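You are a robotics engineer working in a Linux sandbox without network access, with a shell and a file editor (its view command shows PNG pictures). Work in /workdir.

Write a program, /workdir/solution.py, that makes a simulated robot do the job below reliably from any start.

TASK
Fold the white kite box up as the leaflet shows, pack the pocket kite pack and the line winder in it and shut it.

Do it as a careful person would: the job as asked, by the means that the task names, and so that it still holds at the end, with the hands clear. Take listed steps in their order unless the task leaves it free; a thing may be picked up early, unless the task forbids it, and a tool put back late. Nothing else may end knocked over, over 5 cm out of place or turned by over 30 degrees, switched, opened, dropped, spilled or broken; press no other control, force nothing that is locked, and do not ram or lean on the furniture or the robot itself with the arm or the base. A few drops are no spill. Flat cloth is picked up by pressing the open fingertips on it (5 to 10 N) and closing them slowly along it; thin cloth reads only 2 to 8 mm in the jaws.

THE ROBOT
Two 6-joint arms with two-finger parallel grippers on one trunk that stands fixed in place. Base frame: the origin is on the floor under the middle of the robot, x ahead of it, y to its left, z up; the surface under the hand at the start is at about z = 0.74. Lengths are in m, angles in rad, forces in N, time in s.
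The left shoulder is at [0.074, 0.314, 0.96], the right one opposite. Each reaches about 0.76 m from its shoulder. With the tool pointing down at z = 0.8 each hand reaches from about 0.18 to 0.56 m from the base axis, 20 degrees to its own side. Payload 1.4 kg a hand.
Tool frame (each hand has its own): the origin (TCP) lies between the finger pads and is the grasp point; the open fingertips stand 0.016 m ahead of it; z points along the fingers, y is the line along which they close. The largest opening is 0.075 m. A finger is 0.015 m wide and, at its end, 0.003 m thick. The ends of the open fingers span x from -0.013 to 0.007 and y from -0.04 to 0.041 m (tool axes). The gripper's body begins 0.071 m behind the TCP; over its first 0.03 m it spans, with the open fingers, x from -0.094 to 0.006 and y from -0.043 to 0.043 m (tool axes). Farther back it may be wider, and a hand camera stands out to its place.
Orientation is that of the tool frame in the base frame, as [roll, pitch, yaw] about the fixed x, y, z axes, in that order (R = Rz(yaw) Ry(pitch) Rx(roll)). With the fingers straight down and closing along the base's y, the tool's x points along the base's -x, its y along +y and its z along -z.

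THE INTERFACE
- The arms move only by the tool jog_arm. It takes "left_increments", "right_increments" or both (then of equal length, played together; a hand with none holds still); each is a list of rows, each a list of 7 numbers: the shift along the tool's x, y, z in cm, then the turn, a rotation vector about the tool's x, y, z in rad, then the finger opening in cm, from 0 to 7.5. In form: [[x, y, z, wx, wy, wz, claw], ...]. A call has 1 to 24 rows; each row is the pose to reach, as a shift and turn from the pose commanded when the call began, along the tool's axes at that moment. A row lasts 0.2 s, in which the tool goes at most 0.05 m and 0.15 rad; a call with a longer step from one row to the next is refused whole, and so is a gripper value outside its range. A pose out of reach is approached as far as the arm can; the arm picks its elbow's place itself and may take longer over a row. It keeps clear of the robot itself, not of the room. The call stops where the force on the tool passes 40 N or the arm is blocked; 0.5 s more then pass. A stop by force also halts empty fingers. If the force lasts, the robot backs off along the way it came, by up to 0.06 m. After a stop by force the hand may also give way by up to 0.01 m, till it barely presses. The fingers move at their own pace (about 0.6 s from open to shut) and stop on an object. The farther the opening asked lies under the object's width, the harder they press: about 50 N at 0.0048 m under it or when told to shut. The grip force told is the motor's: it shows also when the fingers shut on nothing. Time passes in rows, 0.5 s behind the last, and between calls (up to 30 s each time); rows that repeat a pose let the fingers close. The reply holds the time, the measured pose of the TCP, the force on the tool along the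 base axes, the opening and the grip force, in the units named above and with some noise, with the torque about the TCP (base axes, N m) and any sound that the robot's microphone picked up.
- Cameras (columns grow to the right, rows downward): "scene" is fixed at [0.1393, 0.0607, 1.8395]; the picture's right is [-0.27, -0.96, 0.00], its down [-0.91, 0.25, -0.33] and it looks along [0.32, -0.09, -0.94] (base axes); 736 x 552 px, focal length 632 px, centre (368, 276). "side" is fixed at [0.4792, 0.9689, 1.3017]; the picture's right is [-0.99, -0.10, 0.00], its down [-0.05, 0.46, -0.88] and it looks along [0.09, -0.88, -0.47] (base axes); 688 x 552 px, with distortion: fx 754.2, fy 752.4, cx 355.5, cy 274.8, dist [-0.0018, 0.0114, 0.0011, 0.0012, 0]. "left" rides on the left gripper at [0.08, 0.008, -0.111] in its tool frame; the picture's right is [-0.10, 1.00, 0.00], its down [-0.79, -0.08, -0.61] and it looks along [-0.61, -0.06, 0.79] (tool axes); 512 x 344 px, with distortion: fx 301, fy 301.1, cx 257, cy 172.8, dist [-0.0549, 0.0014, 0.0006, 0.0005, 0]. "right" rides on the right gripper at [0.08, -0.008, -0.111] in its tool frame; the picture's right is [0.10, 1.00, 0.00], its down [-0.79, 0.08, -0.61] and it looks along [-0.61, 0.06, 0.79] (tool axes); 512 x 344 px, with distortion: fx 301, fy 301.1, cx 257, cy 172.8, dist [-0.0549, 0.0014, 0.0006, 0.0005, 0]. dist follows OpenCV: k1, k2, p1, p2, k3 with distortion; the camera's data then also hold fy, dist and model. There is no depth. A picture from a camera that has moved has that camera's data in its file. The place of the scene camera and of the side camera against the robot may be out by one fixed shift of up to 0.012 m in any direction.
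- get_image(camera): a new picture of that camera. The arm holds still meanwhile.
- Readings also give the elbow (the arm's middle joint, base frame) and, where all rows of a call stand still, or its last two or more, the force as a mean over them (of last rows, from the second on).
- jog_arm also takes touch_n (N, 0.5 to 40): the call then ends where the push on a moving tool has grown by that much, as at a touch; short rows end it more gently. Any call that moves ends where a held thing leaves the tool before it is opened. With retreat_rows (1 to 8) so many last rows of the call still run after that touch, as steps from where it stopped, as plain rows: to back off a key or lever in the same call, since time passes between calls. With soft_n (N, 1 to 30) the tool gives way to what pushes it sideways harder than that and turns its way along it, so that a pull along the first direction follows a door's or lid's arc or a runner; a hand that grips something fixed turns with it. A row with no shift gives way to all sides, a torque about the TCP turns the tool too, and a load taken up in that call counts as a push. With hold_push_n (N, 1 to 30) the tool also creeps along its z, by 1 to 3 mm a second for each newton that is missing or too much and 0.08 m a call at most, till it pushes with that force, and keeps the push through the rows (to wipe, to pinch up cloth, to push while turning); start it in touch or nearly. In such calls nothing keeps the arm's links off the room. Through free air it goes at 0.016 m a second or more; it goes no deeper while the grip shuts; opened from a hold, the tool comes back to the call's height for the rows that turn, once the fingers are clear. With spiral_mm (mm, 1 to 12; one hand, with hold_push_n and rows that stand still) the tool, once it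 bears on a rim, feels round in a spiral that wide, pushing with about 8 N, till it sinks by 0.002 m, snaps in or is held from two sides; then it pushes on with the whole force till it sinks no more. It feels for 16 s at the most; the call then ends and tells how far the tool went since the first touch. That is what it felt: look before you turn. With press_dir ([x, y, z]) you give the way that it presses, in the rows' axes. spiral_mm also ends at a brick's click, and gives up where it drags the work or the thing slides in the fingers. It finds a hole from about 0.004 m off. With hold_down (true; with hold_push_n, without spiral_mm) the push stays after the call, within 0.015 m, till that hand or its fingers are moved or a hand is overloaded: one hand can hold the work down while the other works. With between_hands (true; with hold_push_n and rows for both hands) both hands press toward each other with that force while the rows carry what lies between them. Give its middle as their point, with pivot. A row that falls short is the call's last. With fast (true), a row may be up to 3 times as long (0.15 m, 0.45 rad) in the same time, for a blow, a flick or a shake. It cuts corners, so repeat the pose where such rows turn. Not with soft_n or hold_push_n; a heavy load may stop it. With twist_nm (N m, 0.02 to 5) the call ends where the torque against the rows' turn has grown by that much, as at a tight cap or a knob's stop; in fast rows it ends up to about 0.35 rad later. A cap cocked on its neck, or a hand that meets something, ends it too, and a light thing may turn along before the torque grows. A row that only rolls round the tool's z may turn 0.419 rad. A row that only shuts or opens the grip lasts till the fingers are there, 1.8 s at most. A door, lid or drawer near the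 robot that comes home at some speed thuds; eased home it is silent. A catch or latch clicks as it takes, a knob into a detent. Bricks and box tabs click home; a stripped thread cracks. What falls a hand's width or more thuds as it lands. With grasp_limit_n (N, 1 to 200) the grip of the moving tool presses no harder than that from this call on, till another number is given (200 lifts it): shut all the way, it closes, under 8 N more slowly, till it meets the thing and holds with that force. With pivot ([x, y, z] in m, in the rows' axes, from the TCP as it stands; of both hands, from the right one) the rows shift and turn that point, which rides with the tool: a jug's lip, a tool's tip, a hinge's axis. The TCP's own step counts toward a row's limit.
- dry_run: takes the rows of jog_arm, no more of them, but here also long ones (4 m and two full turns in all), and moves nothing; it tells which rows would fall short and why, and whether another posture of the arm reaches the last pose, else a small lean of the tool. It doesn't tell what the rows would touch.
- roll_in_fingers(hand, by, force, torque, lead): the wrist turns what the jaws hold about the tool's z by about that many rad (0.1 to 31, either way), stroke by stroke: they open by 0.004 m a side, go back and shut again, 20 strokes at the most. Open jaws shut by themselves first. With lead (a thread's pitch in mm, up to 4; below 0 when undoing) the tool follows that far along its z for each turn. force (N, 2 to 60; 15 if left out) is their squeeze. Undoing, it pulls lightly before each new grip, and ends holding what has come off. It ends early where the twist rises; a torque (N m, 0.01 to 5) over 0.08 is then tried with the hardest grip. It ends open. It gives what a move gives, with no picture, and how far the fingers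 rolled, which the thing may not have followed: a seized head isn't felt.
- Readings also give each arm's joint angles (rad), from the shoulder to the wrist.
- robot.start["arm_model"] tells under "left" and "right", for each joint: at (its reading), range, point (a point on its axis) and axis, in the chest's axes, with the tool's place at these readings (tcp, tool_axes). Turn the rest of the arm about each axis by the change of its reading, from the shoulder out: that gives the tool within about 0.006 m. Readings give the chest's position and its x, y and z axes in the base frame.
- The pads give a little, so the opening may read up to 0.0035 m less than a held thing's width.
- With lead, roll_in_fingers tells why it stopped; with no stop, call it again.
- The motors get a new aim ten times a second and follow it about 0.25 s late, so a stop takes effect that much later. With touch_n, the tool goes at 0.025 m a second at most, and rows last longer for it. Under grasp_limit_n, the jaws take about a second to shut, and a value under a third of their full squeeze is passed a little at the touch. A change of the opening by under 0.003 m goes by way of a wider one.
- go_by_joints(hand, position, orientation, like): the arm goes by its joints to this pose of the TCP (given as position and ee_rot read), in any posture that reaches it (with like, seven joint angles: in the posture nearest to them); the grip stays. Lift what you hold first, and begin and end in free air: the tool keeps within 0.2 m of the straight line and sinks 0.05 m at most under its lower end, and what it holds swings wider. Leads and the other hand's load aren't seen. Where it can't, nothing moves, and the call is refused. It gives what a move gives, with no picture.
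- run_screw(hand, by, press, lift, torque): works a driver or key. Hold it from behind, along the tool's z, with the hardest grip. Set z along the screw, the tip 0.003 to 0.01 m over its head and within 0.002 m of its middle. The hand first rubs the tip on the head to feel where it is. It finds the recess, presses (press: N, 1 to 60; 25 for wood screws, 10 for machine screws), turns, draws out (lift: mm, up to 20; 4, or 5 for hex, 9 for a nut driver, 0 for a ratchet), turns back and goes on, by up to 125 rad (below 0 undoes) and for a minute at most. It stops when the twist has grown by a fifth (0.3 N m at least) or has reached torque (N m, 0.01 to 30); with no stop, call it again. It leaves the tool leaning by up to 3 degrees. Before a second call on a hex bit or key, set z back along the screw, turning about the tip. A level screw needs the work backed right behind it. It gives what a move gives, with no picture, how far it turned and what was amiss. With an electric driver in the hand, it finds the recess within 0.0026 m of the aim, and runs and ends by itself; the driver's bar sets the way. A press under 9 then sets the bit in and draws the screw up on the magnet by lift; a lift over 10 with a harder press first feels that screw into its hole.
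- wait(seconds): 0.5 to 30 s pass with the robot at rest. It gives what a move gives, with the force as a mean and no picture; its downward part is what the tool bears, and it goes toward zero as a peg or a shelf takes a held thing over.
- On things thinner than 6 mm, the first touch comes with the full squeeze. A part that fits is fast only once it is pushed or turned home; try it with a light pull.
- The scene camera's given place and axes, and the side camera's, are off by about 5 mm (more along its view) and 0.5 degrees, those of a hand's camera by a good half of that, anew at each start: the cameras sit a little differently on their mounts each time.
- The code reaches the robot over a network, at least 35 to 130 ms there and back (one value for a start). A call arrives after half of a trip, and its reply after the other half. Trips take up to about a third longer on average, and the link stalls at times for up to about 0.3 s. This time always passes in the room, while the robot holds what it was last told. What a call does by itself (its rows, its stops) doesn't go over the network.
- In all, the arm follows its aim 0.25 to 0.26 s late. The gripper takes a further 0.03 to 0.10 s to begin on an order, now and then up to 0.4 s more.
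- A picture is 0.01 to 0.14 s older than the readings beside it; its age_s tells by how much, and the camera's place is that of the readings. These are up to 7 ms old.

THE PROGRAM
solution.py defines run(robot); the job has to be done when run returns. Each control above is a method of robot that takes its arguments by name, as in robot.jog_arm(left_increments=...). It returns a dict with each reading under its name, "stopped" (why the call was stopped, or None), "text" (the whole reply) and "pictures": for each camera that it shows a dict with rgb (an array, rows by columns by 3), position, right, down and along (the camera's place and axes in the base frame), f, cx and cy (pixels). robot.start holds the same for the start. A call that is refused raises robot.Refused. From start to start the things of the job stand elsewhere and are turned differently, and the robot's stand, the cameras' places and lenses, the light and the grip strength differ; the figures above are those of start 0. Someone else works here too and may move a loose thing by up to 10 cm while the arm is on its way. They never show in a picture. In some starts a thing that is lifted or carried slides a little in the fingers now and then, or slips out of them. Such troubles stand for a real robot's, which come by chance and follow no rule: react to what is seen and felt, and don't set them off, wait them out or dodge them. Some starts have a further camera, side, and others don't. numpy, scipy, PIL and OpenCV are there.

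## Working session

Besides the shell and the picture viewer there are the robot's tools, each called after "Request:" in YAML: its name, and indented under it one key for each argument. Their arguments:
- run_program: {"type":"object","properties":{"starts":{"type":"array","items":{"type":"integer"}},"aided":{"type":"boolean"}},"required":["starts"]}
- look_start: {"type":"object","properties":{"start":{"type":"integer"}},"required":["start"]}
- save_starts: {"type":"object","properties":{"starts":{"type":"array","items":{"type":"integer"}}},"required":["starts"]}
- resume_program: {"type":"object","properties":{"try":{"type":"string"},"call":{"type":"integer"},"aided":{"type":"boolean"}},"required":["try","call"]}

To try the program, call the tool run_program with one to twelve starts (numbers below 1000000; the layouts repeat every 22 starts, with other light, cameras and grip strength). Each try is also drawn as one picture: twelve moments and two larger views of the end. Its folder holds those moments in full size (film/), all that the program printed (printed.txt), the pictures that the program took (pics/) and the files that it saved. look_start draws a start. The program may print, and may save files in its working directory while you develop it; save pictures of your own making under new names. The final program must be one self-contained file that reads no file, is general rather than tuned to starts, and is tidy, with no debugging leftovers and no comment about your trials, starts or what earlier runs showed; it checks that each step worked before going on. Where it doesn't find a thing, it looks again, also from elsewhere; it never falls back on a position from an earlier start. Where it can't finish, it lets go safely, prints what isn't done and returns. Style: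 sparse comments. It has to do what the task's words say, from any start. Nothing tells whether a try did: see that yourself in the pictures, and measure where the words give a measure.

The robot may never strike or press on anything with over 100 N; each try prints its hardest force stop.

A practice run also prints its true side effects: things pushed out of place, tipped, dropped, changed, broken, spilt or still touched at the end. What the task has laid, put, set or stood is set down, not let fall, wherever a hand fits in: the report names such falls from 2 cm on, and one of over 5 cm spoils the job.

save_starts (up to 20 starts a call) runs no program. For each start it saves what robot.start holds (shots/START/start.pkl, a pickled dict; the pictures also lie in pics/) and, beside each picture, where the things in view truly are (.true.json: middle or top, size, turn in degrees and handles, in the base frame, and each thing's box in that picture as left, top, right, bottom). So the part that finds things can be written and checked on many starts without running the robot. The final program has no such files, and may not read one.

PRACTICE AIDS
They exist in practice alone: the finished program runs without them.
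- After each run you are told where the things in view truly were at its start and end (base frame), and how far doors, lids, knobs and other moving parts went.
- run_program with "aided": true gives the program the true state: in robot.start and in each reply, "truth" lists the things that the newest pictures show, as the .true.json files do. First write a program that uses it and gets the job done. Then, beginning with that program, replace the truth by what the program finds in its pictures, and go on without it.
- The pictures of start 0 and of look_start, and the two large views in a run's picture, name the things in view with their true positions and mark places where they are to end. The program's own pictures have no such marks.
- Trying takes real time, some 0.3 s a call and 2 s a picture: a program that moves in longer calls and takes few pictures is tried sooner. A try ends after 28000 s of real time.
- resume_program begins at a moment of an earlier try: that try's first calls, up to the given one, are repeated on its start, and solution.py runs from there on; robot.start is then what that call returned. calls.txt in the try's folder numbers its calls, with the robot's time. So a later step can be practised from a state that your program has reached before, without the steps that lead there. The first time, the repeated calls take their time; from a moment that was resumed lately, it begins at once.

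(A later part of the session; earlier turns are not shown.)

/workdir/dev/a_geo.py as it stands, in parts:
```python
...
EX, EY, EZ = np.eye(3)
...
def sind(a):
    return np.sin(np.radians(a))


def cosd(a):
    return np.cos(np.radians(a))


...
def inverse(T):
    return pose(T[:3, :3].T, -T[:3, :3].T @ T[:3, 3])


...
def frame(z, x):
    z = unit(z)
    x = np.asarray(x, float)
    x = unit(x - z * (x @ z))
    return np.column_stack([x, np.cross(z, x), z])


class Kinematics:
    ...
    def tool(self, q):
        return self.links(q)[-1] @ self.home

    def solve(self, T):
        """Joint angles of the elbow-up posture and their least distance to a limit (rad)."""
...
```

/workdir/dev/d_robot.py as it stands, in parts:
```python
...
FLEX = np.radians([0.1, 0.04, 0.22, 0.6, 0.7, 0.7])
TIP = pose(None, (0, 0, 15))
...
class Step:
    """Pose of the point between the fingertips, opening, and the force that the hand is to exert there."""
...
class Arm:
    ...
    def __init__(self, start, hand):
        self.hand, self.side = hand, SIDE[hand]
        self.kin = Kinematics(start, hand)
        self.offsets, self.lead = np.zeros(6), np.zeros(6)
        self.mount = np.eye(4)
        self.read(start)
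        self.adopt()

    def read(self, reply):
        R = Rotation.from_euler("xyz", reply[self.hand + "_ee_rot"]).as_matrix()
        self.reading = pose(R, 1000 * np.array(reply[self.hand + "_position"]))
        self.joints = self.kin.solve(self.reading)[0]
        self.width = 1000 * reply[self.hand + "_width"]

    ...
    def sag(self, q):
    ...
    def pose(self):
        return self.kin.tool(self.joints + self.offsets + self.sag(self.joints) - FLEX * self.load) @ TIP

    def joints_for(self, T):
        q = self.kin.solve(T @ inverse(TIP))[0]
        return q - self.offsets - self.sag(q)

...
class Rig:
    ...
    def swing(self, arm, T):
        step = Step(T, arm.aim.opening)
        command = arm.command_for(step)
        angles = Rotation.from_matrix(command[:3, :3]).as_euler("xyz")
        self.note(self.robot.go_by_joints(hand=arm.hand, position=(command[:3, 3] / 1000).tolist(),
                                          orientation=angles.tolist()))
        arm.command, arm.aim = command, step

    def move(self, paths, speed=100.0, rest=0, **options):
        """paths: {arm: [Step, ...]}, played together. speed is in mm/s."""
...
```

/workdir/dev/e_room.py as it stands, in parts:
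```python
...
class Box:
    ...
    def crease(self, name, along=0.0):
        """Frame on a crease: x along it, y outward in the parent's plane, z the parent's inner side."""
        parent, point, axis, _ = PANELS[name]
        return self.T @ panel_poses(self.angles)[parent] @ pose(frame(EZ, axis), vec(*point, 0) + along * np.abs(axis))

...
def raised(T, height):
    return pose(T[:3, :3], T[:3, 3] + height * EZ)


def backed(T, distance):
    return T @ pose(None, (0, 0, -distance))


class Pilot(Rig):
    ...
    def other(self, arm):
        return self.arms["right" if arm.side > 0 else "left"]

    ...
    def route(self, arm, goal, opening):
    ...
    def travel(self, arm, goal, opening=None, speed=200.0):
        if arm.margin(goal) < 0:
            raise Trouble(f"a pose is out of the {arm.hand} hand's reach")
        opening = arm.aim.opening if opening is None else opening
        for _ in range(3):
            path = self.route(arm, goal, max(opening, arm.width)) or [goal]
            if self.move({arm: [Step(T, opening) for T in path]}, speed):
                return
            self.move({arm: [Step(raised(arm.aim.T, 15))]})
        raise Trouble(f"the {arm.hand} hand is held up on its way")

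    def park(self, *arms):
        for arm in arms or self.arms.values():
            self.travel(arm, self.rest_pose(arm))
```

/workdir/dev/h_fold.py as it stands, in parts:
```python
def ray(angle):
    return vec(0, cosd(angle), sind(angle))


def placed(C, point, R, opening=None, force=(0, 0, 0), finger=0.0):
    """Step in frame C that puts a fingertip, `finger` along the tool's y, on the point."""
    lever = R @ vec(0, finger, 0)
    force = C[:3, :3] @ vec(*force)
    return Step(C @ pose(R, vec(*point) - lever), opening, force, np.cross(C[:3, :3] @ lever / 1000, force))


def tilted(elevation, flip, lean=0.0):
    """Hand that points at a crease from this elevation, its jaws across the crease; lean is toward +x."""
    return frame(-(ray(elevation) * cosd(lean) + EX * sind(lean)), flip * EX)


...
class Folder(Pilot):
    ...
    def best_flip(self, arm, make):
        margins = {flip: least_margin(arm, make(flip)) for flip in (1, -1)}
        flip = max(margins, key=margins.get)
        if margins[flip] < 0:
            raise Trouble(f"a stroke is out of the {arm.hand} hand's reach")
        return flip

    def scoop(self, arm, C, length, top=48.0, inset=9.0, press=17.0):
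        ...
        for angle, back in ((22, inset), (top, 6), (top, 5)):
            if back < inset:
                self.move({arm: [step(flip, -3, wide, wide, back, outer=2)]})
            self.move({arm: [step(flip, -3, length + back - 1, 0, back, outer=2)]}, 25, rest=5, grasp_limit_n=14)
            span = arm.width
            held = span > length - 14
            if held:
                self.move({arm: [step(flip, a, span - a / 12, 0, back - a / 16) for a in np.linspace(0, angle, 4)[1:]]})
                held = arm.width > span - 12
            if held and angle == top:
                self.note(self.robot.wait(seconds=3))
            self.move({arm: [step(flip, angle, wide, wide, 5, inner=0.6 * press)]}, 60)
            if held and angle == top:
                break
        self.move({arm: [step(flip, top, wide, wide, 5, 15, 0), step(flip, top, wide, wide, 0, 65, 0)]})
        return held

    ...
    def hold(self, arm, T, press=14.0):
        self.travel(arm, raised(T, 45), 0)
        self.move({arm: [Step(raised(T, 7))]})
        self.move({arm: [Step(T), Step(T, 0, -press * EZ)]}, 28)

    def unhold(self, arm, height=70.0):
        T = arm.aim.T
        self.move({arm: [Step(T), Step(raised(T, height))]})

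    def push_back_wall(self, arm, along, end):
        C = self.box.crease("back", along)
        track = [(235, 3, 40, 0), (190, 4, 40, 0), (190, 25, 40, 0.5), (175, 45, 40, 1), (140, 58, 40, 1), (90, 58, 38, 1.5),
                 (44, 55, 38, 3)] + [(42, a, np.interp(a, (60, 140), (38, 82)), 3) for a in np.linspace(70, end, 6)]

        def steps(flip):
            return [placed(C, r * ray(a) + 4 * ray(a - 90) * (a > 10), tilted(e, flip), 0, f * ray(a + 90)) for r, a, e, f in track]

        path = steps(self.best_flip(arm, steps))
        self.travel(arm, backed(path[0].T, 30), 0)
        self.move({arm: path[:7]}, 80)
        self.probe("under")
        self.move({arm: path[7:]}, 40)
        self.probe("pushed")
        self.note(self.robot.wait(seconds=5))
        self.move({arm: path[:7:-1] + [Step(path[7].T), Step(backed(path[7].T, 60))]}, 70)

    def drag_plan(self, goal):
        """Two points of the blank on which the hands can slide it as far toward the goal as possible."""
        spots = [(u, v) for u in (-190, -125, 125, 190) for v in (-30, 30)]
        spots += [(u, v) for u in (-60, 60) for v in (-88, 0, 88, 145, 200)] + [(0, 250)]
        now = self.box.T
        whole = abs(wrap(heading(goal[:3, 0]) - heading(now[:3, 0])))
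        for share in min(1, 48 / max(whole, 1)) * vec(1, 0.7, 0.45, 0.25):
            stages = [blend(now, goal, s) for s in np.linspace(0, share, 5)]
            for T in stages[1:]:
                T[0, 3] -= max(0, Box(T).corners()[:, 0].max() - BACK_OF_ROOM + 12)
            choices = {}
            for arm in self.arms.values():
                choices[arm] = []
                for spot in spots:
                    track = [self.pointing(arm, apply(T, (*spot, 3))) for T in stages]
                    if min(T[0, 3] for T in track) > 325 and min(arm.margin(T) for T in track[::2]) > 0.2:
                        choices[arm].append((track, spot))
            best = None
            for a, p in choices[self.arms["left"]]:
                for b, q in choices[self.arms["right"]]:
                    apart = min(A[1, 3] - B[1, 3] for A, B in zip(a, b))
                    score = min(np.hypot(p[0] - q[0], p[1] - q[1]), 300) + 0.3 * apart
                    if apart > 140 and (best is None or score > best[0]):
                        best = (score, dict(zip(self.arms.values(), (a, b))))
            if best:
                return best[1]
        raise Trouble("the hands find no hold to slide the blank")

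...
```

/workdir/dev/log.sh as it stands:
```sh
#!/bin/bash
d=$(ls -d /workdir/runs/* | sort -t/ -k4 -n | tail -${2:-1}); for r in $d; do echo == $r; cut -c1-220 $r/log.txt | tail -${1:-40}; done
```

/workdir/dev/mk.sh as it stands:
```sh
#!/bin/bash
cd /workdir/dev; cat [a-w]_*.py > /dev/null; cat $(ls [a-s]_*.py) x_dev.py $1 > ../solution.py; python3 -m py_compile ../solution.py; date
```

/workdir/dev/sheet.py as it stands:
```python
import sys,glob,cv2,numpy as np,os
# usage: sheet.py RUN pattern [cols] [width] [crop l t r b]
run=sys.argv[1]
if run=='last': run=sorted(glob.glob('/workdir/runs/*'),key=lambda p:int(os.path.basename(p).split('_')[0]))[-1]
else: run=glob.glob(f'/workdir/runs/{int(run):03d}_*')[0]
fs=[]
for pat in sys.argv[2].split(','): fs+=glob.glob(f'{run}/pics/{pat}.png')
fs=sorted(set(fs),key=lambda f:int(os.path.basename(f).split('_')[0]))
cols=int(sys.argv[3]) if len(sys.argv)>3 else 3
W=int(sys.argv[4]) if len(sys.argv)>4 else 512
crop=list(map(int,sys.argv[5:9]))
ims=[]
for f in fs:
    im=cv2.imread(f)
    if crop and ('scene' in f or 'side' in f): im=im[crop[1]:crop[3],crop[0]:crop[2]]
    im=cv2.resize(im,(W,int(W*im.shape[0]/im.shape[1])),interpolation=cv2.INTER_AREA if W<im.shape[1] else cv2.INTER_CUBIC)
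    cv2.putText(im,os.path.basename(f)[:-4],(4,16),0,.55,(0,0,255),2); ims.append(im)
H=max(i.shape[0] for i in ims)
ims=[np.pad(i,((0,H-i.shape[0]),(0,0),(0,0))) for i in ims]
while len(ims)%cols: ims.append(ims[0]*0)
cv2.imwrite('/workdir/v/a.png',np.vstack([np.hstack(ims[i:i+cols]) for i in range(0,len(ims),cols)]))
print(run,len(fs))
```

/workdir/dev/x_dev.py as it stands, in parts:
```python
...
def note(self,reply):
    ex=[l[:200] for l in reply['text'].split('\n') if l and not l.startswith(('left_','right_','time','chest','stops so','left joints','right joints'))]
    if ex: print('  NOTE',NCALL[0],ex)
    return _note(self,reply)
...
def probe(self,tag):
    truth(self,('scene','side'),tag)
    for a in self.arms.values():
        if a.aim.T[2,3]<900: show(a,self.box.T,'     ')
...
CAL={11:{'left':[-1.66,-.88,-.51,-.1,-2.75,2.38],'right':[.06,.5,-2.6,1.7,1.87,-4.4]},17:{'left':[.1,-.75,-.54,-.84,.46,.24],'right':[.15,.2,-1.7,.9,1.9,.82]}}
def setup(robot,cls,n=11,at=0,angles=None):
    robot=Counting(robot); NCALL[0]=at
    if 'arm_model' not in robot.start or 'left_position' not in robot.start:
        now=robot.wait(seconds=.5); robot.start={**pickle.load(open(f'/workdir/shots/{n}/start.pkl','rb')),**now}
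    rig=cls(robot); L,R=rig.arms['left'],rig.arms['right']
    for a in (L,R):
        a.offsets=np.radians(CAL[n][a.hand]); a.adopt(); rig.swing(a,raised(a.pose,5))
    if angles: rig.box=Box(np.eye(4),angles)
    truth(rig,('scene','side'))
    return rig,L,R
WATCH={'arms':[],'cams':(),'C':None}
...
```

```bash
cd /workdir; dev/log.sh 50
```

```text
== /workdir/runs/027_start11
      l tip [ 44.  -81.7  95.6] aim [ 45.1 -78.4  95.8] F [0.  0.2 1.1] w 74.6
63  [421.0, 88.0] 164 front=28
    63 l w 54.7 tips [15.8 85.9 36.3] [15.9 49.1 76.7] err [0.7 1.9 0.3] rot [0.3 0.1 0. ] F [-0.9 -0.1  0.1]
65  [421.0, 88.0] 164 front=28
    65 l w 54.6 tips [14.8 47.8  3.8] [15.2 11.5 44.6] err [-0.1  1.2  1.5] rot [-0.3  0.4  0.1] F [-0.6 -0.7 -0.1]
67  [418.0, 80.0] 164 front=39
    67 l w 2.8 tips [14.5 27.  24.5] [14.6 25.2 26.7] err [-0.6 -2.4  2.9] rot [-1.6 -0.   0.1] F [ 0.3 -0.4 -0.4]
69  tilt 5 [427.0, 95.0] 163 front=144 back=5 fe+=-13 fe-=-13
    69 l w 3.6 tips [ 19.  -24.7  36.9] [ 19.  -26.3  33.7] err [ 3.9  1.4 19.4] rot [ 1.3 -0.9 -0.3] F [ 1.4  0.2 -7.3]
72  [426.0, 95.0] 162 front=94 fe+=-10 fe-=-10
    72 l w 2.8 tips [18.5  9.4 42.9] [18.5  6.6 42.7] err [3.4 5.9 8.8] rot [ 2.  -0.9 -0.7] F [-0.4 -0.2 -0.2]
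74  [426.0, 95.0] 162 front=86 fe+=-10 fe-=-10
    74 l w 39.7 tips [18.6 29.3 44.4] [ 18.3 -10.3  41.6] err [3.4 7.4 9. ] rot [ 2.2 -0.9 -0.5] F [-0.4 -0.3 -0.2]
76  [426.0, 95.0] 162 front=86 fe+=-10 fe-=-10
    76 l w 39.7 tips [13.8 21.1 88.6] [ 13.6 -18.5  87.3] err [-1.4  0.9 -1. ] rot [ 0.1  0.1 -0.3] F [ 0.6 -0.3  0.1]
78 front [426.0, 95.0] 162 front=86 fe+=-10 fe-=-10
      l tip [ 35.9 -45.3  89.4] aim [ 34.4 -44.4  90.5] F [-0.6  0.3  0.1] w 39.7
80  [426.0, 95.0] 162 front=86 fe+=-10 fe-=-10
    80 l w 71.8 tips [ 1.7 -9.8 41.2] [ 1.7 61.9 37.9] err [ 1.7 -0.9 -0.4] rot [-0.1 -0.2  0. ] F [-0.6  0.4 -0.5]
82  [426.0, 95.0] 162 front=86 fe+=-10 fe-=-10
    82 l w 71.8 tips [ 0.4 -8.1 10.9] [ 0.4 63.6  7.8] err [0.4 0.8 0.4] rot [0.  0.1 0. ] F [-0.1  0.  -0.5]
84  [426.0, 95.0] 162 front=86 fe+=-10 fe-=-10
    84 l w 71.8 tips [ 1.1 -8.2  6.9] [ 1.  63.5  2.6] err [1.1 0.7 5.1] rot [-0.4 -0.1  0.1] F [ -0.5   0.7 -22.5]
86  [426.0, 95.0] 162 front=86 fe+=-10 fe-=-10
    86 l w 70.6 tips [ 0.3 -9.3  7.1] [ 0.1 61.2  2.8] err [0.2 3.  5.2] rot [-0.5  0.1  0.2] F [  0.   -1.4 -16.7]
88  [426.0, 95.0] 162 front=86 back=29 fe+=-10 be+=13 fe-=-10
    88 l w 67.4 tips [ -0.6 -10.6   6.9] [-0.3 52.3 31. ] err [-0.5 -3.4  4.6] rot [-1.   0.3 -0.1] F [  0.2   0.7 -15.1]
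90  [426.0, 95.0] 162 front=86 back=6 lid=-2 fe+=-10 fe-=-10
    90 l w 72.2 tips [ 2.9 -9.9  5.8] [ 2.8 57.3 32.3] err [ 2.9 -4.7  4.1] rot [-0.5 -0.4 -0. ] F [-1.6  2.6 -9.6]
92  [426.0, 95.0] 162 front=86 back=6 lid=-2 fe+=-10 fe-=-10
    92 l w 72.5 tips [ 2.1 -7.4  6.3] [ 1.2 65.   2.3] err [ 1.7 -1.2  4.7] rot [-0.2 -0.6  0.7] F [ -1.2   1.6 -20.9]
94  [426.0, 95.0] 162 front=86 back=7 lid=-2 fe+=-10 fe-=-10
    94 l w 69.4 tips [ 0.6 -8.9  6.9] [-0.6 60.4  2.8] err [-0.   1.3  4.9] rot [-0.4  0.4  0.9] F [ -0.5  -0.3 -16.7]
96  [427.0, 97.0] 162 front=86 back=54 fe+=-10 be+=6 fe-=-10
    96 l w 52.6 tips [1.8 2.  8.3] [ 1.7 36.5 47.9] err [1.8 0.4 2.3] rot [ 0.9 -0.1 -0.1] F [ -0.9   0.9 -17.6]
98  [427.0, 97.0] 162 front=86 back=19 fe+=-10 fe-=-10
    98 l w 71.0 tips [2.5 2.7 7.3] [ 2.2 46.9 62.9] err [2.3 5.7 6.8] rot [ 3.5 -0.3 -0. ] F [-0.4 -0.7 -5.4]
100  tilt 17 [426.0, 94.0] 162 front=86 back=18 fe+=-10 w+=-5 fe-=-10
    100 l w 71.8 tips [2.  6.6 6.9] [ 0.8 78.4  6.9] err [ 1.4 11.6  7.3] rot [ 3.  -0.7  1. ] F [ -1.8   1.2 -22. ]
102  tilt 18 [426.0, 94.0] 162 front=86 back=19 fe+=-10 fe-=-10
    102 l w 51.7 tips [1.2 7.3 6.7] [ 1.  59.   5.6] err [1.1 8.2 6.2] rot [ 1.8 -0.2  0.2] F [ -0.6  -0.5 -17. ]
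104  [427.0, 97.0] 162 front=86 back=52 fe+=-10 fe-=-10
    104 l w 51.4 tips [2.  3.5 7.8] [ 2.4 36.3 47.3] err [2.2 5.9 8.3] rot [ 2.3 -0.  -0.7] F [ -1.9   0.4 -19.5]
107  [427.0, 97.0] 162 front=86 back=21 fe+=-10 fe-=-10
    107 l w 71.8 tips [2.1 4.4 7.4] [ 1.8 49.2 63.5] err [1.9 7.7 7.2] rot [ 3.4 -0.4 -0.2] F [ 0.6 -1.3 -4.6]
109  [427.0, 97.0] 162 front=86 back=21 fe+=-10 fe-=-10
    109 l w 72.4 tips [ 1.4  2.2 67.1] [  1.3  49.7 121.8] err [1.4 1.9 1.2] rot [ 1.1 -0.4 -0.3] F [ 0.3 -0.4  1.4]
True
111 scooped [427.0, 97.0] 162 front=86 back=21 fe+=-10 fe-=-10
      l tip [104.7  84.7  96. ] aim [103.3  82.8  94.8] F [ 0.3 -0.4  1.4] w 72.4
```

```bash
cd /workdir/dev && python3 - <<'E'
s=open('d_robot.py').read()
s=s.replace("        self.mount = np.eye(4)\n","        self.mount, self.shift = np.eye(4), np.zeros(3)\n")
s=s.replace("        return self.kin.tool(self.joints + self.offsets + self.sag(self.joints) - FLEX * self.load) @ TIP","        q = self.joints + self.offsets + self.sag(self.joints) - FLEX * self.load\n        return pose(None, self.shift) @ self.kin.tool(q) @ TIP")
s=s.replace("        q = self.kin.solve(T @ inverse(TIP))[0]\n        return q - self.offsets","        q = self.kin.solve(pose(None, -self.shift) @ T @ inverse(TIP))[0]\n        return q - self.offsets")
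open('d_robot.py','w').write(s)
s=open('h_fold.py').read()
s=s.replace("held = arm.width > span - 12","held = arm.width > min(span, length) - 10")
open('h_fold.py','w').write(s)
s=open('x_dev.py').read()
s=s.replace("a.offsets=np.radians(CAL[n][a.hand]);","a.offsets=np.radians(CAL[n][a.hand]); a.shift[2]=-3.5*(a is L);")
s=s.replace("rig.swing(a,raised(a.pose,5))","rig.swing(a,raised(a.pose,2))")
open('x_dev.py','w').write(s)
E
cat > e1.py <<'E'
def run(robot):
    job,L,R=setup(robot,Folder,at=111,angles={'front':86,'back':21})
    WATCH.update(arms=[L,R],cams=('scene',))
    job.hold(L,job.box.T@pose(frame((0,sind(25),-cosd(25)),EX),(30,-15,3))); job.probe('hold')
    mv=job.move
    def split(paths,*a,**k):
        p=paths.get(R)
        if p and len(p) in (6,7):
            for q in p: mv({R:[q]},*a,**k)
            return True
        else: return mv(paths,*a,**k)
    job.move=split
    job.push_back_wall(R,0,138); job.unhold(L); job.park(); job.probe('back')
E
./mk.sh e1.py
```

```text
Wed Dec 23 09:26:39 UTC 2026
```

Request:
resume_program:
  try: "027_start11"
  call: 111
  aided: true

```text
start 11: the program ran to its end; ended at 210 s after 67 calls; force stops 0; side effects: none; picture: runs/028_start11/film.png
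truly, at the start (base frame, m): white kite box middle [0.427, 0.127, 0.741], turned -88.0 degrees; pocket kite pack middle [0.482, 0.465, 0.749], turned -140.0 degrees; white kite box inside top [0.431, 0.127, 0.743], turned -88.0 degrees; line winder middle [0.51, -0.203, 0.748], turned 90.0 degrees; white kite box left inner wall middle [0.419, 0.315, 0.741], turned to 0.0 degrees (shut 90.0, open 0.0); white kite box left wall top middle [0.421, 0.282, 0.741], turned to 0.0 degrees (shut 90.0, open 0.0); white kite box left front ear middle [0.338, 0.238, 0.741], turned to -0.0 degrees (shut 90.0, open 0.0); white kite box left outer wall middle [0.422, 0.25, 0.741], turned to -0.0 degrees (shut 90.0, open 0.0); white kite box right inner wall middle [0.435, -0.061, 0.741], turned to 0.0 degrees (shut 90.0, open 0.0)
truly, at the end (base frame, m): white kite box middle [0.427, 0.098, 0.741], turned 162.0 degrees; pocket kite pack middle [0.482, 0.465, 0.749], turned -140.0 degrees; white kite box inside top [0.426, 0.094, 0.743], turned 162.0 degrees; line winder middle [0.506, -0.227, 0.748], turned 104.0 degrees; white kite box right front ear middle [0.339, 0.198, 0.767], turned to -9.6 degrees (shut 90.0, open 0.0); white kite box front wall middle [0.447, 0.16, 0.769], turned to 71.6 degrees (shut 90.0, open 0.0); white kite box right wall top middle [0.278, 0.145, 0.742], turned to 0.1 degrees (shut 90.0, open 0.0); white kite box right inner wall middle [0.248, 0.155, 0.742], turned to -0.0 degrees (shut 90.0, open 0.0); white kite box right outer wall middle [0.31, 0.135, 0.742], turned to 0.0 degrees (shut 90.0, open 0.0); white kite box right lid wing middle [0.3, 0.04, 0.85], turned to -0.3 degrees (shut 90.0, open 0.0); white kite box tuck flap middle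 [0.391, -0.016, 0.926], turned to -0.3 degrees (shut 90.0, open 0.0); white kite box right back ear middle [0.298, 0.07, 0.768], turned to 0.5 degrees (shut 90.0, open 0.0); white kite box lid middle [0.399, 0.009, 0.85], turned to -1.0 degrees (shut 90.0, open 0.0); white kite box left front ear middle [0.557, 0.129, 0.767], turned to -9.6 degrees (shut 90.0, open 0.0); white kite box back wall middle [0.407, 0.035, 0.77], turned to 71.9 degrees (shut 90.0, open 0.0); white kite box left lid wing middle [0.498, -0.022, 0.85], turned to 0.2 degrees (shut 90.0, open 0.0)
truly, parts that move: white kite box left inner wall turns from 90 (shut) to 0 (open) degrees: 0 at the start, 0 to 0.1 on the way, 0 at the end; white kite box left wall top turns from 90 (shut) to 0 (open) degrees: 0 at the start, -0.1 to 0 on the way, -0 at the end; white kite box left front ear turns from 90 (shut) to 0 (open) degrees: -0 at the start, -24.1 to 0.3 on the way, -9.6 at the end; white kite box left outer wall turns from 90 (shut) to 0 (open) degrees: -0 at the start, -0 to 0.4 on the way, 0.1 at the end; white kite box right inner wall turns from 90 (shut) to 0 (open) degrees: 0 at the start, 0 to 0 on the way, -0 at the end; white kite box right front ear turns from 90 (shut) to 0 (open) degrees: 0.1 at the start, -24.1 to 0.1 on the way, -9.6 at the end; white kite box tuck flap turns from 90 (shut) to 0 (open) degrees: 0 at the start, -0.3 to 1.4 on the way, -0.3 at the end; white kite box front wall turns from 90 (shut) to 0 (open) degrees: -0 at the start, -0 to 146.9 on the way, 71.6 at the end
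```

```bash
cd /workdir; dev/log.sh 70 | cut -c1-170
```

```text
== /workdir/runs/028_start11
115  [427.0, 97.0] 162 front=86 back=21 fe+=-10
117  [427.0, 97.0] 162 front=86 back=21 fe+=-10 fe-=-10
    117 l w 39.4 tips [ 31.9 -32.6  38.8] [31.8  3.1 55.3] err [ 1.9  0.3 -0.9] rot [-0.2 -0.3 -0. ] F [-0.6 -0.2 -0.2]
119  [427.0, 97.0] 162 front=72 back=20 fe+=-10 fe-=-10
    119 l w 21.4 tips [ 28.9 -25.    7.1] [28.9 -5.6 16. ] err [-1.1 -0.3  1.5] rot [-0.3  0.2  0.1] F [-0.2 -0.  -1. ]
121  [427.0, 97.0] 162 front=72 back=20 fe+=-10 fe-=-10
    121 l w 0.0 tips [ 28.8 -15.1   3.4] [ 28.8 -15.1   3.4] err [-1.2 -0.1  0.4] rot [0.2 0.1 0.1] F [  0.4  -0.1 -13.8]
123 hold [427.0, 97.0] 162 front=72 back=20 fe+=-10 fe-=-10
      l tip [ 28.8 -15.1   3.4] aim [ 30. -15.   3.] F [  0.4  -0.1 -13.8] w 0.0
125  [427.0, 97.0] 162 front=72 back=20 fe+=-10 fe-=-10
    125 r w 0.0 tips [  0.7 315.5  31.9] [  0.7 315.5  31.9] err [ 0.7  1.3 -1.2] rot [0.6 0.1 0.4] F [0.3 0.3 0.3]
127  [427.0, 97.0] 162 front=72 back=20 fe+=-10 fe-=-10
    127 r w 0.0 tips [  4.8 293.3  13.1] [  4.8 293.3  13.1] err [ 4.8  2.1 -0.7] rot [ 0.2 -1.   0. ] F [-0.  -1.2 -0.5]
129  [427.0, 97.0] 162 front=72 back=20 fe+=-10 fe-=-10
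    129 r w 0.0 tips [ -0.1 246.6  14.4] [ -0.1 246.6  14.4] err [-0.1  0.5 -0.4] rot [ 0.  -0.3 -0. ] F [ 0.1 -0.6 -0.2]
131  [427.0, 97.0] 162 front=72 back=29 fe+=-10 fe-=-10
    131 r w 0.0 tips [  0.1 230.5  79.9] [  0.1 230.5  79.9] err [0.1 0.1 1.7] rot [-0.3 -0.   0.2] F [ 0.2 -0.6 -0.1]
133  [427.0, 97.0] 162 front=72 back=44 lid=6 fe+=-10 fe-=-10
    133 r w 0.0 tips [ -0.5 181.4 127.8] [ -0.5 181.4 127.8] err [-0.5 -1.7  5.4] rot [-0.9 -0.  -0.1] F [-0.1 -1.2 -0.2]
135  [427.0, 97.0] 162 front=72 back=54 lid=6 fe+=-10 fe-=-10
    135 r w 0.0 tips [  1.3 136.2 117.4] [  1.3 136.2 117.4] err [ 1.3  2.2 -0.7] rot [-0.  -0.5 -0.2] F [-0.7 -3.2 -0.5]
137  [427.0, 98.0] 162 front=72 back=56 lid=6 fe+=-10 fe-=-10
    137 r w 0.0 tips [ -1.4 109.8  79.2] [ -1.4 109.8  79.2] err [-1.1  1.3  3.5] rot [-0.4 -0.2  0. ] F [ 0.  -3.3 -1.1]
139  [427.0, 98.0] 162 front=72 back=68 fe+=-10 fe-=-10
    139 r w 0.0 tips [-1.9 82.5 52.6] [-1.9 82.5 52.6] err [-1.6 -3.5 17.4] rot [-2.6  0.1  0.4] F [-1.8 -8.4 -5.2]
141 under [427.0, 98.0] 162 front=72 back=68 fe+=-10 fe-=-10
      l tip [ 29.1 -13.5   3.2] aim [ 29.7 -14.    3. ] F [ -0.2  -0.1 -14. ] w 0.0
      r tip [-1.9 82.5 52.6] aim [-0.3 86.  35.2] F [-1.8 -8.4 -5.2] w 0.0
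143  [427.0, 98.0] 162 front=72 back=86 fe+=-10 fe-=-10
    143 r w 0.0 tips [-2.6 65.2 58.9] [-2.6 65.2 58.9] err [ -2.3 -10.4  19.3] rot [-4.3  0.3  1.1] F [-0.  -3.7 -1.2]
145  [427.0, 98.0] 162 front=72 back=95 fe+=-10 fe-=-10
    145 r w 0.0 tips [-1.5 56.1 59.3] [-1.5 56.1 59.3] err [ -1.2 -10.   16.5] rot [-3.2  0.3  0.7] F [-0.1 -2.6 -1. ]
147  [427.0, 98.0] 162 front=72 back=107 fe+=-10 fe-=-10
    147 r w 0.0 tips [-0.9 44.  57.5] [-0.9 44.  57.5] err [ -0.5 -12.2  13.9] rot [-3.5  0.3  0.7] F [-0.6 -3.1 -2.5]
149  [427.0, 98.0] 162 front=72 back=118 fe+=-10 fe-=-10
    149 r w 0.0 tips [-0.2 34.3 54.1] [-0.2 34.3 54.1] err [  0.2 -11.9  11.9] rot [-2.8  0.   0.4] F [-0.3 -1.9 -2.3]
151  [427.0, 98.0] 162 front=72 back=125 lid=-2 fe+=-10 fe-=-10
    151 r w 0.0 tips [ 0.5 28.6 50.4] [ 0.5 28.6 50.4] err [ 0.8 -8.4 12. ] rot [-2.4 -0.   0.4] F [-0.8 -3.4 -4.6]
153  [427.0, 98.0] 162 front=72 back=128 lid=-8 fe+=-10 fe-=-10
    153 r w 0.0 tips [ 1.1 26.7 48.6] [ 1.1 26.7 48.6] err [ 1.4 -2.2 16. ] rot [-1.4 -0.6  0.4] F [-0.8 -4.6 -7. ]
155 pushed [427.0, 98.0] 162 front=72 back=128 lid=-8 fe+=-10 fe-=-10
      l tip [ 29.2 -13.3   3.3] aim [ 29.7 -14.    3. ] F [ -0.1  -0.1 -13.9] w 0.0
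      r tip [ 1.1 26.7 48.6] aim [-0.3 28.9 32.6] F [-0.8 -4.6 -7. ] w 0.0
158  [427.0, 98.0] 162 front=72 back=128 lid=-8 fe+=-10 fe-=-10
    158 r w 0.0 tips [ 1.4 26.6 48.5] [ 1.4 26.6 48.5] err [ 1.7 -2.3 16. ] rot [-1.2 -0.6  0.4] F [-0.9 -4.4 -6.6]
160  [427.0, 98.0] 162 front=72 back=128 lid=-6 fe+=-10 fe-=-10
    160 r w 0.0 tips [-0.9 25.5 50.6] [-0.9 25.5 50.6] err [ -0.6 -11.5  12.2] rot [-2.4  0.2  0.5] F [ 0.7  1.5 -0.2]
162  [427.0, 98.0] 162 front=72 back=123 fe+=-10 fe-=-10
    162 r w 0.0 tips [-3.  29.3 53.4] [-3.  29.3 53.4] err [ -2.7 -16.9  11.2] rot [-3.5  0.8  0.5] F [0.8 1.8 0.3]
164  [427.0, 98.0] 162 front=72 back=113 fe+=-10 fe-=-10
    164 r w 0.0 tips [-3.7 39.  58.1] [-3.7 39.  58.1] err [ -3.4 -17.2  14.4] rot [-3.7  1.   0.5] F [0.5 1.1 0.2]
166  [427.0, 98.0] 162 front=72 back=102 fe+=-10 fe-=-10
    166 r w 0.0 tips [-4.4 49.3 60.4] [-4.4 49.3 60.4] err [ -4.1 -16.8  17.6] rot [-3.9  1.5  0.7] F [0.3 0.6 0.2]
168  [427.0, 98.0] 162 front=72 back=73 fe+=-10 fe-=-10
    168 r w 0.0 tips [-2.  74.4 43.7] [-2.  74.4 43.7] err [-1.7 -1.2  4.1] rot [ 0.   0.1 -0.1] F [0.6 1.3 0.4]
170  [427.0, 98.0] 162 front=72 back=72 fe+=-10 fe-=-10
    170 r w 0.0 tips [ -0.8 119.4  81. ] [ -0.8 119.4  81. ] err [-0.5  0.3  0.1] rot [ 0.3 -0.   0.1] F [0.6 1.2 0.4]
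172  [427.0, 98.0] 162 front=72 back=72 fe+=-10 fe-=-10
    172 l w 0.0 tips [ 30.1 -16.9  71.5] [ 30.1 -16.9  71.5] err [ 0.4 -2.9 -1.5] rot [ 0.2 -0.4  0.3] F [ 0.3 -0.1  1.4]
174  [427.0, 98.0] 162 front=72 back=72 fe+=-10 fe-=-10
    174 l w 0.0 tips [ 167.2 -201.   190.4] [ 167.2 -201.   190.4] err [ 0.2 -0.8  0.4] rot [-0.   0.3  0.1] F [0.1 0.  0. ]
176  [427.0, 98.0] 162 front=72 back=72 fe+=-10 fe-=-10
    176 r w 0.0 tips [-40.6 446.6 189.6] [-40.6 446.6 189.6] err [ 2.5 -0.  -0.4] rot [ 0.1 -0.5  0.3] F [-0.4  0.3  0.2]
178 back [427.0, 98.0] 162 front=72 back=72 fe+=-10 fe-=-10
```

```bash
cd /workdir/dev && python3 - <<'E'
s=open('e_room.py').read()
s=s.replace('''        opening = arm.aim.opening if opening is None else opening
        for _ in range(3):
            path = self.route(arm, goal, max(opening, arm.width)) or [goal]
            if self.move({arm: [Step(T, opening) for T in path]}, speed):
                return
''','''        grip = {} if opening is None else {"grasp_limit_n": 60}
        for _ in range(3):
            path = self.route(arm, goal, max(opening or 0, arm.width)) or [goal]
            if self.move({arm: [Step(T, opening) for T in path]}, speed, **grip):
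                if grip and abs(arm.width - opening) > 3:
                    self.move({arm: [Step(goal, opening)]}, rest=6)
                return
''')
open('e_room.py','w').write(s)
s=open('h_fold.py').read()
a=s.index('    def push_back_wall('); b=s.index('    def drag_plan(')
s=s[:a]+'''    def push_back_wall(self, arm, along, end, seconds):
        """One hand holds the base while the other gets under the lid and pushes the wall over; it ends alone."""
        C, mate = self.box.crease("back", along), self.other(arm)

        def step(flip, radius, angle, elevation, push=0.0, down=0.0):
            return placed(C, radius * ray(angle) + 4 * ray(angle - 90), tilted(elevation, flip), 0,
                          push * ray(angle + 90) - down * EZ)

        def steps(flip):
            under = ((235, 4, 40), (190, 5, 40), (190, 25, 40, 0.5), (175, 45, 40, 1), (140, 58, 40, 1), (90, 58, 38, 1.5))
            return ([step(flip, *row) for row in under] + [step(flip, 54, a, max(38, a - 45), 2.5) for a in (58, 75, 90, 105, 118)],
                    [step(flip, 52, a, a - 48, 1.5, 3) for a in np.linspace(120, end, 4)])

        flip = self.best_flip(arm, lambda flip: sum(steps(flip), []))
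        first, second = steps(flip)
        self.travel(arm, backed(first[0].T, 30), 0)
        self.move({arm: first + second[:1]}, 70)
        self.probe("first")
        T = mate.aim.T
        self.move({mate: [Step(T), Step(raised(T, 20)), Step(backed(raised(T, 20), 70))]})
        self.move({mate: [Step(pose(None, 80 * C[:3, 1] * -1) @ mate.aim.T)]})
        self.probe("alone")
        self.move({arm: second}, 40)
        self.probe("pushed")
        self.note(self.robot.wait(seconds=seconds))
        self.move({arm: [step(flip, 56, a, a - 48) for a in np.linspace(end, 95, 5)] + [step(flip, 60, 70, 45), step(flip, 130, 55, 45)]}, 60)

'''+s[b:]
open('h_fold.py','w').write(s)
E
cat > e1.py <<'E'
def run(robot):
    job,L,R=setup(robot,Folder,at=111,angles={'front':86,'back':21})
    job.hold(L,job.box.T@pose(frame((0,sind(22),-cosd(22)),EX),(30,-10,3))); job.probe('hold')
    job.push_back_wall(R,0,146,30); job.park(); job.probe('back')
    robot.wait(seconds=30); job.probe('later')
E
./mk.sh e1.py
```

```text
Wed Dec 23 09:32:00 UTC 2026
```

Request:
resume_program:
  try: "027_start11"
  call: 111
  aided: true

```text
start 11: the program crashed; ended at 164 s after 9 calls; force stops 0; side effects: gift box is still touched; picture: runs/029_start11/film.png
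truly, at the start (base frame, m): white kite box middle [0.427, 0.127, 0.741], turned -88.0 degrees; pocket kite pack middle [0.482, 0.465, 0.749], turned -140.0 degrees; white kite box inside top [0.431, 0.127, 0.743], turned -88.0 degrees; line winder middle [0.51, -0.203, 0.748], turned 90.0 degrees; white kite box left inner wall middle [0.419, 0.315, 0.741], turned to 0.0 degrees (shut 90.0, open 0.0); white kite box left wall top middle [0.421, 0.282, 0.741], turned to 0.0 degrees (shut 90.0, open 0.0); white kite box left front ear middle [0.338, 0.238, 0.741], turned to -0.0 degrees (shut 90.0, open 0.0); white kite box left outer wall middle [0.422, 0.25, 0.741], turned to -0.0 degrees (shut 90.0, open 0.0); white kite box right inner wall middle [0.435, -0.061, 0.741], turned to 0.0 degrees (shut 90.0, open 0.0)
truly, at the end (base frame, m): white kite box middle [0.427, 0.097, 0.741], turned 162.0 degrees; pocket kite pack middle [0.482, 0.465, 0.749], turned -140.0 degrees; white kite box inside top [0.426, 0.093, 0.743], turned 162.0 degrees; line winder middle [0.506, -0.227, 0.748], turned 104.0 degrees; white kite box front wall middle [0.445, 0.153, 0.771], turned to 85.6 degrees (shut 90.0, open 0.0); white kite box right outer wall middle [0.31, 0.135, 0.741], turned to 0.0 degrees (shut 90.0, open 0.0); white kite box right front ear middle [0.337, 0.192, 0.769], turned to -9.7 degrees (shut 90.0, open 0.0); white kite box back wall middle [0.401, 0.017, 0.752], turned to 20.8 degrees (shut 90.0, open 0.0); white kite box right wall top middle [0.279, 0.145, 0.742], turned to 0.1 degrees (shut 90.0, open 0.0); white kite box right back ear middle [0.292, 0.054, 0.752], turned to 0.6 degrees (shut 90.0, open 0.0); white kite box left front ear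 middle [0.555, 0.122, 0.769], turned to -9.7 degrees (shut 90.0, open 0.0); white kite box left outer wall middle [0.544, 0.059, 0.742], turned to 0.1 degrees (shut 90.0, open 0.0); white kite box right inner wall middle [0.248, 0.155, 0.742], turned to -0.0 degrees (shut 90.0, open 0.0); white kite box left back ear middle [0.511, -0.017, 0.752], turned to 0.2 degrees (shut 90.0, open 0.0); white kite box lid middle [0.377, -0.058, 0.782], turned to -0.1 degrees (shut 90.0, open 0.0); white kite box left wall top middle [0.575, 0.049, 0.742], turned to -0.0 degrees (shut 90.0, open 0.0)
truly, parts that move: white kite box left inner wall turns from 90 (shut) to 0 (open) degrees: 0 at the start, 0 to 0 on the way, 0 at the end; white kite box left wall top turns from 90 (shut) to 0 (open) degrees: 0 at the start, 0 to 0 on the way, -0 at the end; white kite box left front ear turns from 90 (shut) to 0 (open) degrees: -0 at the start, -9.7 to -0 on the way, -9.7 at the end; white kite box left outer wall turns from 90 (shut) to 0 (open) degrees: -0 at the start, -0 to 0.1 on the way, 0.1 at the end; white kite box right inner wall turns from 90 (shut) to 0 (open) degrees: 0 at the start, 0 to 0 on the way, -0 at the end; white kite box right back ear turns from 90 (shut) to 0 (open) degrees: 0.6 at the start, 0.6 to 0.6 on the way, 0.6 at the end; white kite box right lid wing turns from 90 (shut) to 0 (open) degrees: -0.3 at the start, -0.3 to -0.3 on the way, -0.3 at the end; white kite box right outer wall turns from 90 (shut) to 0 (open) degrees: -0 at the start, -0 to -0 on the way, 0 at the end
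Traceback (most recent call last):
  File "solution.py", line 835, in run
    job.push_back_wall(R,0,146,30); job.park(); job.probe('back')
    ~~~~~~~~~~~~~~~~~~^^^^^^^^^^^^
  File "solution.py", line 705, in push_back_wall
    flip = self.best_flip(arm, lambda flip: sum(steps(flip), []))
  File "solution.py", line 630, in best_flip
    raise Trouble(f"a stroke is out of the {arm.hand} hand's reach")
<run_path>.Trouble: a stroke is out of the right hand's reach
```

```bash
cd /workdir; dev/log.sh 70 | cut -c1-170; python3 dev/sheet.py last '*side' 3 460
```

```text
== /workdir/runs/029_start11
115  [427.0, 97.0] 162 front=86 back=21 fe+=-10
120 hold [427.0, 97.0] 162 front=86 back=21 fe+=-10 fe-=-10
      l tip [27.8 -9.5  3.8] aim [ 30. -10.   3.] F [  0.9  -0.3 -13.3] w 0.0
/workdir/runs/029_start11 3
```

```bash
cd /workdir/dev && sed -i 's/step(flip, 52, a, a - 48, 1.5, 3)/step(flip, 52, a, 72 + (a - 120) \/ 4, 1.5, 3)/; s/step(flip, 56, a, a - 48) for a in np.linspace(end, 95, 5)/step(flip, 56, a, a \/ 2 + 5) for a in np.linspace(end, 95, 5)/' h_fold.py && sed -i 's/push_back_wall(R,0,/push_back_wall(R,35,/' e1.py && ./mk.sh e1.py
```

```text
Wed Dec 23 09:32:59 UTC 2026
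```

Request:
resume_program:
  try: "027_start11"
  call: 111
  aided: true

```text
start 11: the program crashed; ended at 172 s after 15 calls; force stops 0; side effects: gift box is still touched; gift box front is still touched; picture: runs/030_start11/film.png
truly, at the start (base frame, m): white kite box middle [0.427, 0.127, 0.741], turned -88.0 degrees; pocket kite pack middle [0.482, 0.465, 0.749], turned -140.0 degrees; white kite box inside top [0.431, 0.127, 0.743], turned -88.0 degrees; line winder middle [0.51, -0.203, 0.748], turned 90.0 degrees; white kite box left inner wall middle [0.419, 0.315, 0.741], turned to 0.0 degrees (shut 90.0, open 0.0); white kite box left wall top middle [0.421, 0.282, 0.741], turned to 0.0 degrees (shut 90.0, open 0.0); white kite box left front ear middle [0.338, 0.238, 0.741], turned to -0.0 degrees (shut 90.0, open 0.0); white kite box left outer wall middle [0.422, 0.25, 0.741], turned to -0.0 degrees (shut 90.0, open 0.0); white kite box right inner wall middle [0.435, -0.061, 0.741], turned to 0.0 degrees (shut 90.0, open 0.0)
truly, at the end (base frame, m): white kite box middle [0.427, 0.097, 0.741], turned 162.0 degrees; pocket kite pack middle [0.482, 0.465, 0.749], turned -140.0 degrees; white kite box inside top [0.426, 0.093, 0.743], turned 162.0 degrees; line winder middle [0.506, -0.227, 0.748], turned 104.0 degrees; white kite box front wall middle [0.445, 0.153, 0.771], turned to 85.5 degrees (shut 90.0, open 0.0); white kite box right outer wall middle [0.31, 0.135, 0.741], turned to 0.0 degrees (shut 90.0, open 0.0); white kite box right front ear middle [0.337, 0.192, 0.769], turned to -9.7 degrees (shut 90.0, open 0.0); white kite box tuck flap middle [0.354, -0.13, 0.81], turned to 0.0 degrees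 (shut 90.0, open 0.0); white kite box back wall middle [0.401, 0.017, 0.752], turned to 20.8 degrees (shut 90.0, open 0.0); white kite box right wall top middle [0.279, 0.145, 0.742], turned to 0.1 degrees (shut 90.0, open 0.0); white kite box right back ear middle [0.292, 0.054, 0.752], turned to 0.5 degrees (shut 90.0, open 0.0); white kite box left front ear middle [0.555, 0.122, 0.769], turned to -9.7 degrees (shut 90.0, open 0.0); white kite box left outer wall middle [0.544, 0.059, 0.742], turned to 0.1 degrees (shut 90.0, open 0.0); white kite box right inner wall middle [0.248, 0.155, 0.742], turned to -0.0 degrees (shut 90.0, open 0.0); white kite box right lid wing middle [0.278, -0.027, 0.782], turned to -0.3 degrees (shut 90.0, open 0.0); white kite box lid middle [0.377, -0.058, 0.782], turned to -0.1 degrees (shut 90.0, open 0.0)
truly, parts that move: white kite box left inner wall turns from 90 (shut) to 0 (open) degrees: 0 at the start, 0 to 0 on the way, 0 at the end; white kite box left wall top turns from 90 (shut) to 0 (open) degrees: 0 at the start, 0 to 0 on the way, -0 at the end; white kite box left front ear turns from 90 (shut) to 0 (open) degrees: -0 at the start, -9.7 to -0 on the way, -9.7 at the end; white kite box left outer wall turns from 90 (shut) to 0 (open) degrees: -0 at the start, -0 to 0.1 on the way, 0.1 at the end; white kite box right inner wall turns from 90 (shut) to 0 (open) degrees: 0 at the start, 0 to 0 on the way, -0 at the end; white kite box right back ear turns from 90 (shut) to 0 (open) degrees: 0.6 at the start, 0.5 to 0.6 on the way, 0.5 at the end; white kite box right lid wing turns from 90 (shut) to 0 (open) degrees: -0.3 at the start, -0.3 to -0.3 on the way, -0.3 at the end; white kite box right outer wall turns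 from 90 (shut) to 0 (open) degrees: -0 at the start, -0 to -0 on the way, 0 at the end
Traceback (most recent call last):
  File "solution.py", line 835, in run
    job.push_back_wall(R,35,146,30); job.park(); job.probe('back')
    ~~~~~~~~~~~~~~~~~~^^^^^^^^^^^^^
  File "solution.py", line 707, in push_back_wall
    self.travel(arm, backed(first[0].T, 30), 0)
    ~~~~~~~~~~~^^^^^^^^^^^^^^^^^^^^^^^^^^^^^^^^
  File "solution.py", line 596, in travel
    raise Trouble(f"the {arm.hand} hand is held up on its way")
<run_path>.Trouble: the right hand is held up on its way
```

```bash
cd /workdir; dev/log.sh 70 | cut -c1-170; python3 dev/sheet.py last '*side' 3 460
```

```text
== /workdir/runs/030_start11
115  [427.0, 97.0] 162 front=86 back=21 fe+=-10
120 hold [427.0, 97.0] 162 front=86 back=21 fe+=-10 fe-=-10
      l tip [27.8 -9.5  3.8] aim [ 30. -10.   3.] F [  0.9  -0.3 -13.3] w 0.0
  NOTE 121 ["right hand out of reach, approached as far as the arm can: row 12 (row 12: the arm would meet the robot's body; short by 0.009 m and 0.035 rad)"]
  NOTE 123 ["right hand out of reach, approached as far as the arm can: row 2 (row 2: the arm would meet the robot's body; short by 0.008 m and 0.017 rad)"]
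  NOTE 125 ["right hand out of reach, approached as far as the arm can: row 2 (row 2: the arm would meet the robot's body; short by 0.008 m and 0.0 rad)"]
/workdir/runs/030_start11 3
```

```bash
cd /workdir/dev && python3 - <<'E'
s=open('h_fold.py').read()
s=s.replace("return placed(C, radius * ray(angle) + 4 * ray(angle - 90), tilted(elevation, flip), 0,","return placed(C, radius * ray(angle) + 4 * ray(angle - 90) + along * np.interp(radius, (60, 190), (1, -0.3)) * EX,\n                          tilted(elevation, flip), 0,")
s=s.replace('self.box.crease("back", along), self.other','self.box.crease("back"), self.other')
s=s.replace("under = ((235, 4, 40), (190, 5, 40),","under = ((225, 8, 40), (190, 7, 40),").replace("self.travel(arm, backed(first[0].T, 30), 0)","self.travel(arm, first[0].T, 0)")
open('h_fold.py','w').write(s)
E
./mk.sh e1.py
```

```text
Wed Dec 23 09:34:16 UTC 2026
```

Request:
resume_program:
  try: "027_start11"
  call: 111
  aided: true

```text
start 11: the program ran to its end; ended at 254 s after 30 calls; force stops 0; side effects: none; picture: runs/031_start11/film.png
truly, at the start (base frame, m): white kite box middle [0.427, 0.127, 0.741], turned -88.0 degrees; pocket kite pack middle [0.482, 0.465, 0.749], turned -140.0 degrees; white kite box inside top [0.431, 0.127, 0.743], turned -88.0 degrees; line winder middle [0.51, -0.203, 0.748], turned 90.0 degrees; white kite box left inner wall middle [0.419, 0.315, 0.741], turned to 0.0 degrees (shut 90.0, open 0.0); white kite box left wall top middle [0.421, 0.282, 0.741], turned to 0.0 degrees (shut 90.0, open 0.0); white kite box left front ear middle [0.338, 0.238, 0.741], turned to -0.0 degrees (shut 90.0, open 0.0); white kite box left outer wall middle [0.422, 0.25, 0.741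], turned to -0.0 degrees (shut 90.0, open 0.0); white kite box right inner wall middle [0.435, -0.061, 0.741], turned to 0.0 degrees (shut 90.0, open 0.0)
truly, at the end (base frame, m): white kite box middle [0.428, 0.101, 0.741], turned 162.0 degrees; pocket kite pack middle [0.482, 0.465, 0.749], turned -140.0 degrees; white kite box inside top [0.427, 0.097, 0.743], turned 162.0 degrees; line winder middle [0.506, -0.227, 0.748], turned 104.0 degrees; white kite box right front ear middle [0.339, 0.196, 0.769], turned to -9.6 degrees (shut 90.0, open 0.0); white kite box front wall middle [0.446, 0.157, 0.771], turned to 85.4 degrees (shut 90.0, open 0.0); white kite box right wall top middle [0.28, 0.149, 0.742], turned to 0.1 degrees (shut 90.0, open 0.0); white kite box right inner wall middle [0.249, 0.159, 0.742], turned to -0.0 degrees (shut 90.0, open 0.0); white kite box right outer wall middle [0.311, 0.139, 0.741], turned to -0.0 degrees (shut 90.0, open 0.0); white kite box right lid wing middle [0.306, 0.063, 0.855], turned to -0.3 degrees (shut 90.0, open 0.0); white kite box right back ear middle [0.3, 0.079, 0.769], turned to -1.0 degrees (shut 90.0, open 0.0); white kite box tuck flap middle [0.401, 0.019, 0.934], turned to -0.7 degrees (shut 90.0, open 0.0); white kite box lid middle [0.405, 0.031, 0.854], turned to -0.5 degrees (shut 90.0, open 0.0); white kite box back wall middle [0.409, 0.043, 0.771], turned to 81.6 degrees (shut 90.0, open 0.0); white kite box left front ear middle [0.556, 0.125, 0.769], turned to -9.6 degrees (shut 90.0, open 0.0); white kite box left lid wing middle [0.503, -0.001, 0.855], turned to 0.2 degrees (shut 90.0, open 0.0)
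truly, parts that move: white kite box left inner wall turns from 90 (shut) to 0 (open) degrees: 0 at the start, 0 to 0 on the way, 0 at the end; white kite box left wall top turns from 90 (shut) to 0 (open) degrees: 0 at the start, 0 to 0 on the way, -0 at the end; white kite box left front ear turns from 90 (shut) to 0 (open) degrees: -0 at the start, -9.7 to -0 on the way, -9.6 at the end; white kite box left outer wall turns from 90 (shut) to 0 (open) degrees: -0 at the start, -0 to 0.1 on the way, 0.1 at the end; white kite box right inner wall turns from 90 (shut) to 0 (open) degrees: 0 at the start, 0 to 0 on the way, -0 at the end; white kite box right back ear turns from 90 (shut) to 0 (open) degrees: 0.6 at the start, -8.1 to 0.6 on the way, -1 at the end; white kite box right lid wing turns from 90 (shut) to 0 (open) degrees: -0.3 at the start, -0.3 to -0.3 on the way, -0.3 at the end; white kite box right outer wall turns from 90 (shut) to 0 (open) degrees: -0 at the start, -0 to 0.1 on the way, -0 at the end
```

```bash
cd /workdir; dev/log.sh 70 | cut -c1-170; python3 dev/sheet.py last '*side' 3 460
```

```text
== /workdir/runs/031_start11
115  [427.0, 97.0] 162 front=86 back=21 fe+=-10
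120 hold [427.0, 97.0] 162 front=86 back=21 fe+=-10 fe-=-10
      l tip [28.2 -9.6  3.4] aim [ 30. -10.   3.] F [  0.2  -0.1 -14.1] w 0.0
125 first [427.0, 98.0] 162 front=86 back=118 fe+=-10 fe-=-10
      l tip [28.4 -8.6  3.3] aim [29.7 -9.   3. ] F [ -0.2  -0.1 -14.2] w 0.0
      r tip [34.  33.  55.2] aim [34.7 34.9 48.5] F [-0.7 -2.1 -4. ] w 0.0
129 alone [427.0, 98.0] 162 front=85 back=118 fe+=-10 fe-=-10
      l tip [  32.  -115.3   87.6] aim [  29.7 -115.3   87.9] F [-1.4 -0.1 -0.9] w 0.0
      r tip [34.2 33.2 54.7] aim [34.7 34.9 48.5] F [-0.8 -2.3 -4.1] w 0.0
132 pushed [427.0, 98.0] 162 front=85 back=138 fe+=-10 be+=-4 fe-=-10 be-=-4
      l tip [  31.  -116.2   87.5] aim [  29.7 -115.3   87.9] F [-0.7 -0.1 -0.3] w 0.0
      r tip [35.3 17.7 42.7] aim [34.7 16.6 33.9] F [-1.  -4.6 -8.5] w 0.0
138 back [428.0, 101.0] 162 front=85 back=82 fe+=-10 fe-=-10 be-=-4
140 later [428.0, 101.0] 162 front=85 back=82 fe+=-10 fe-=-10 be-=-4
/workdir/runs/031_start11 8
```

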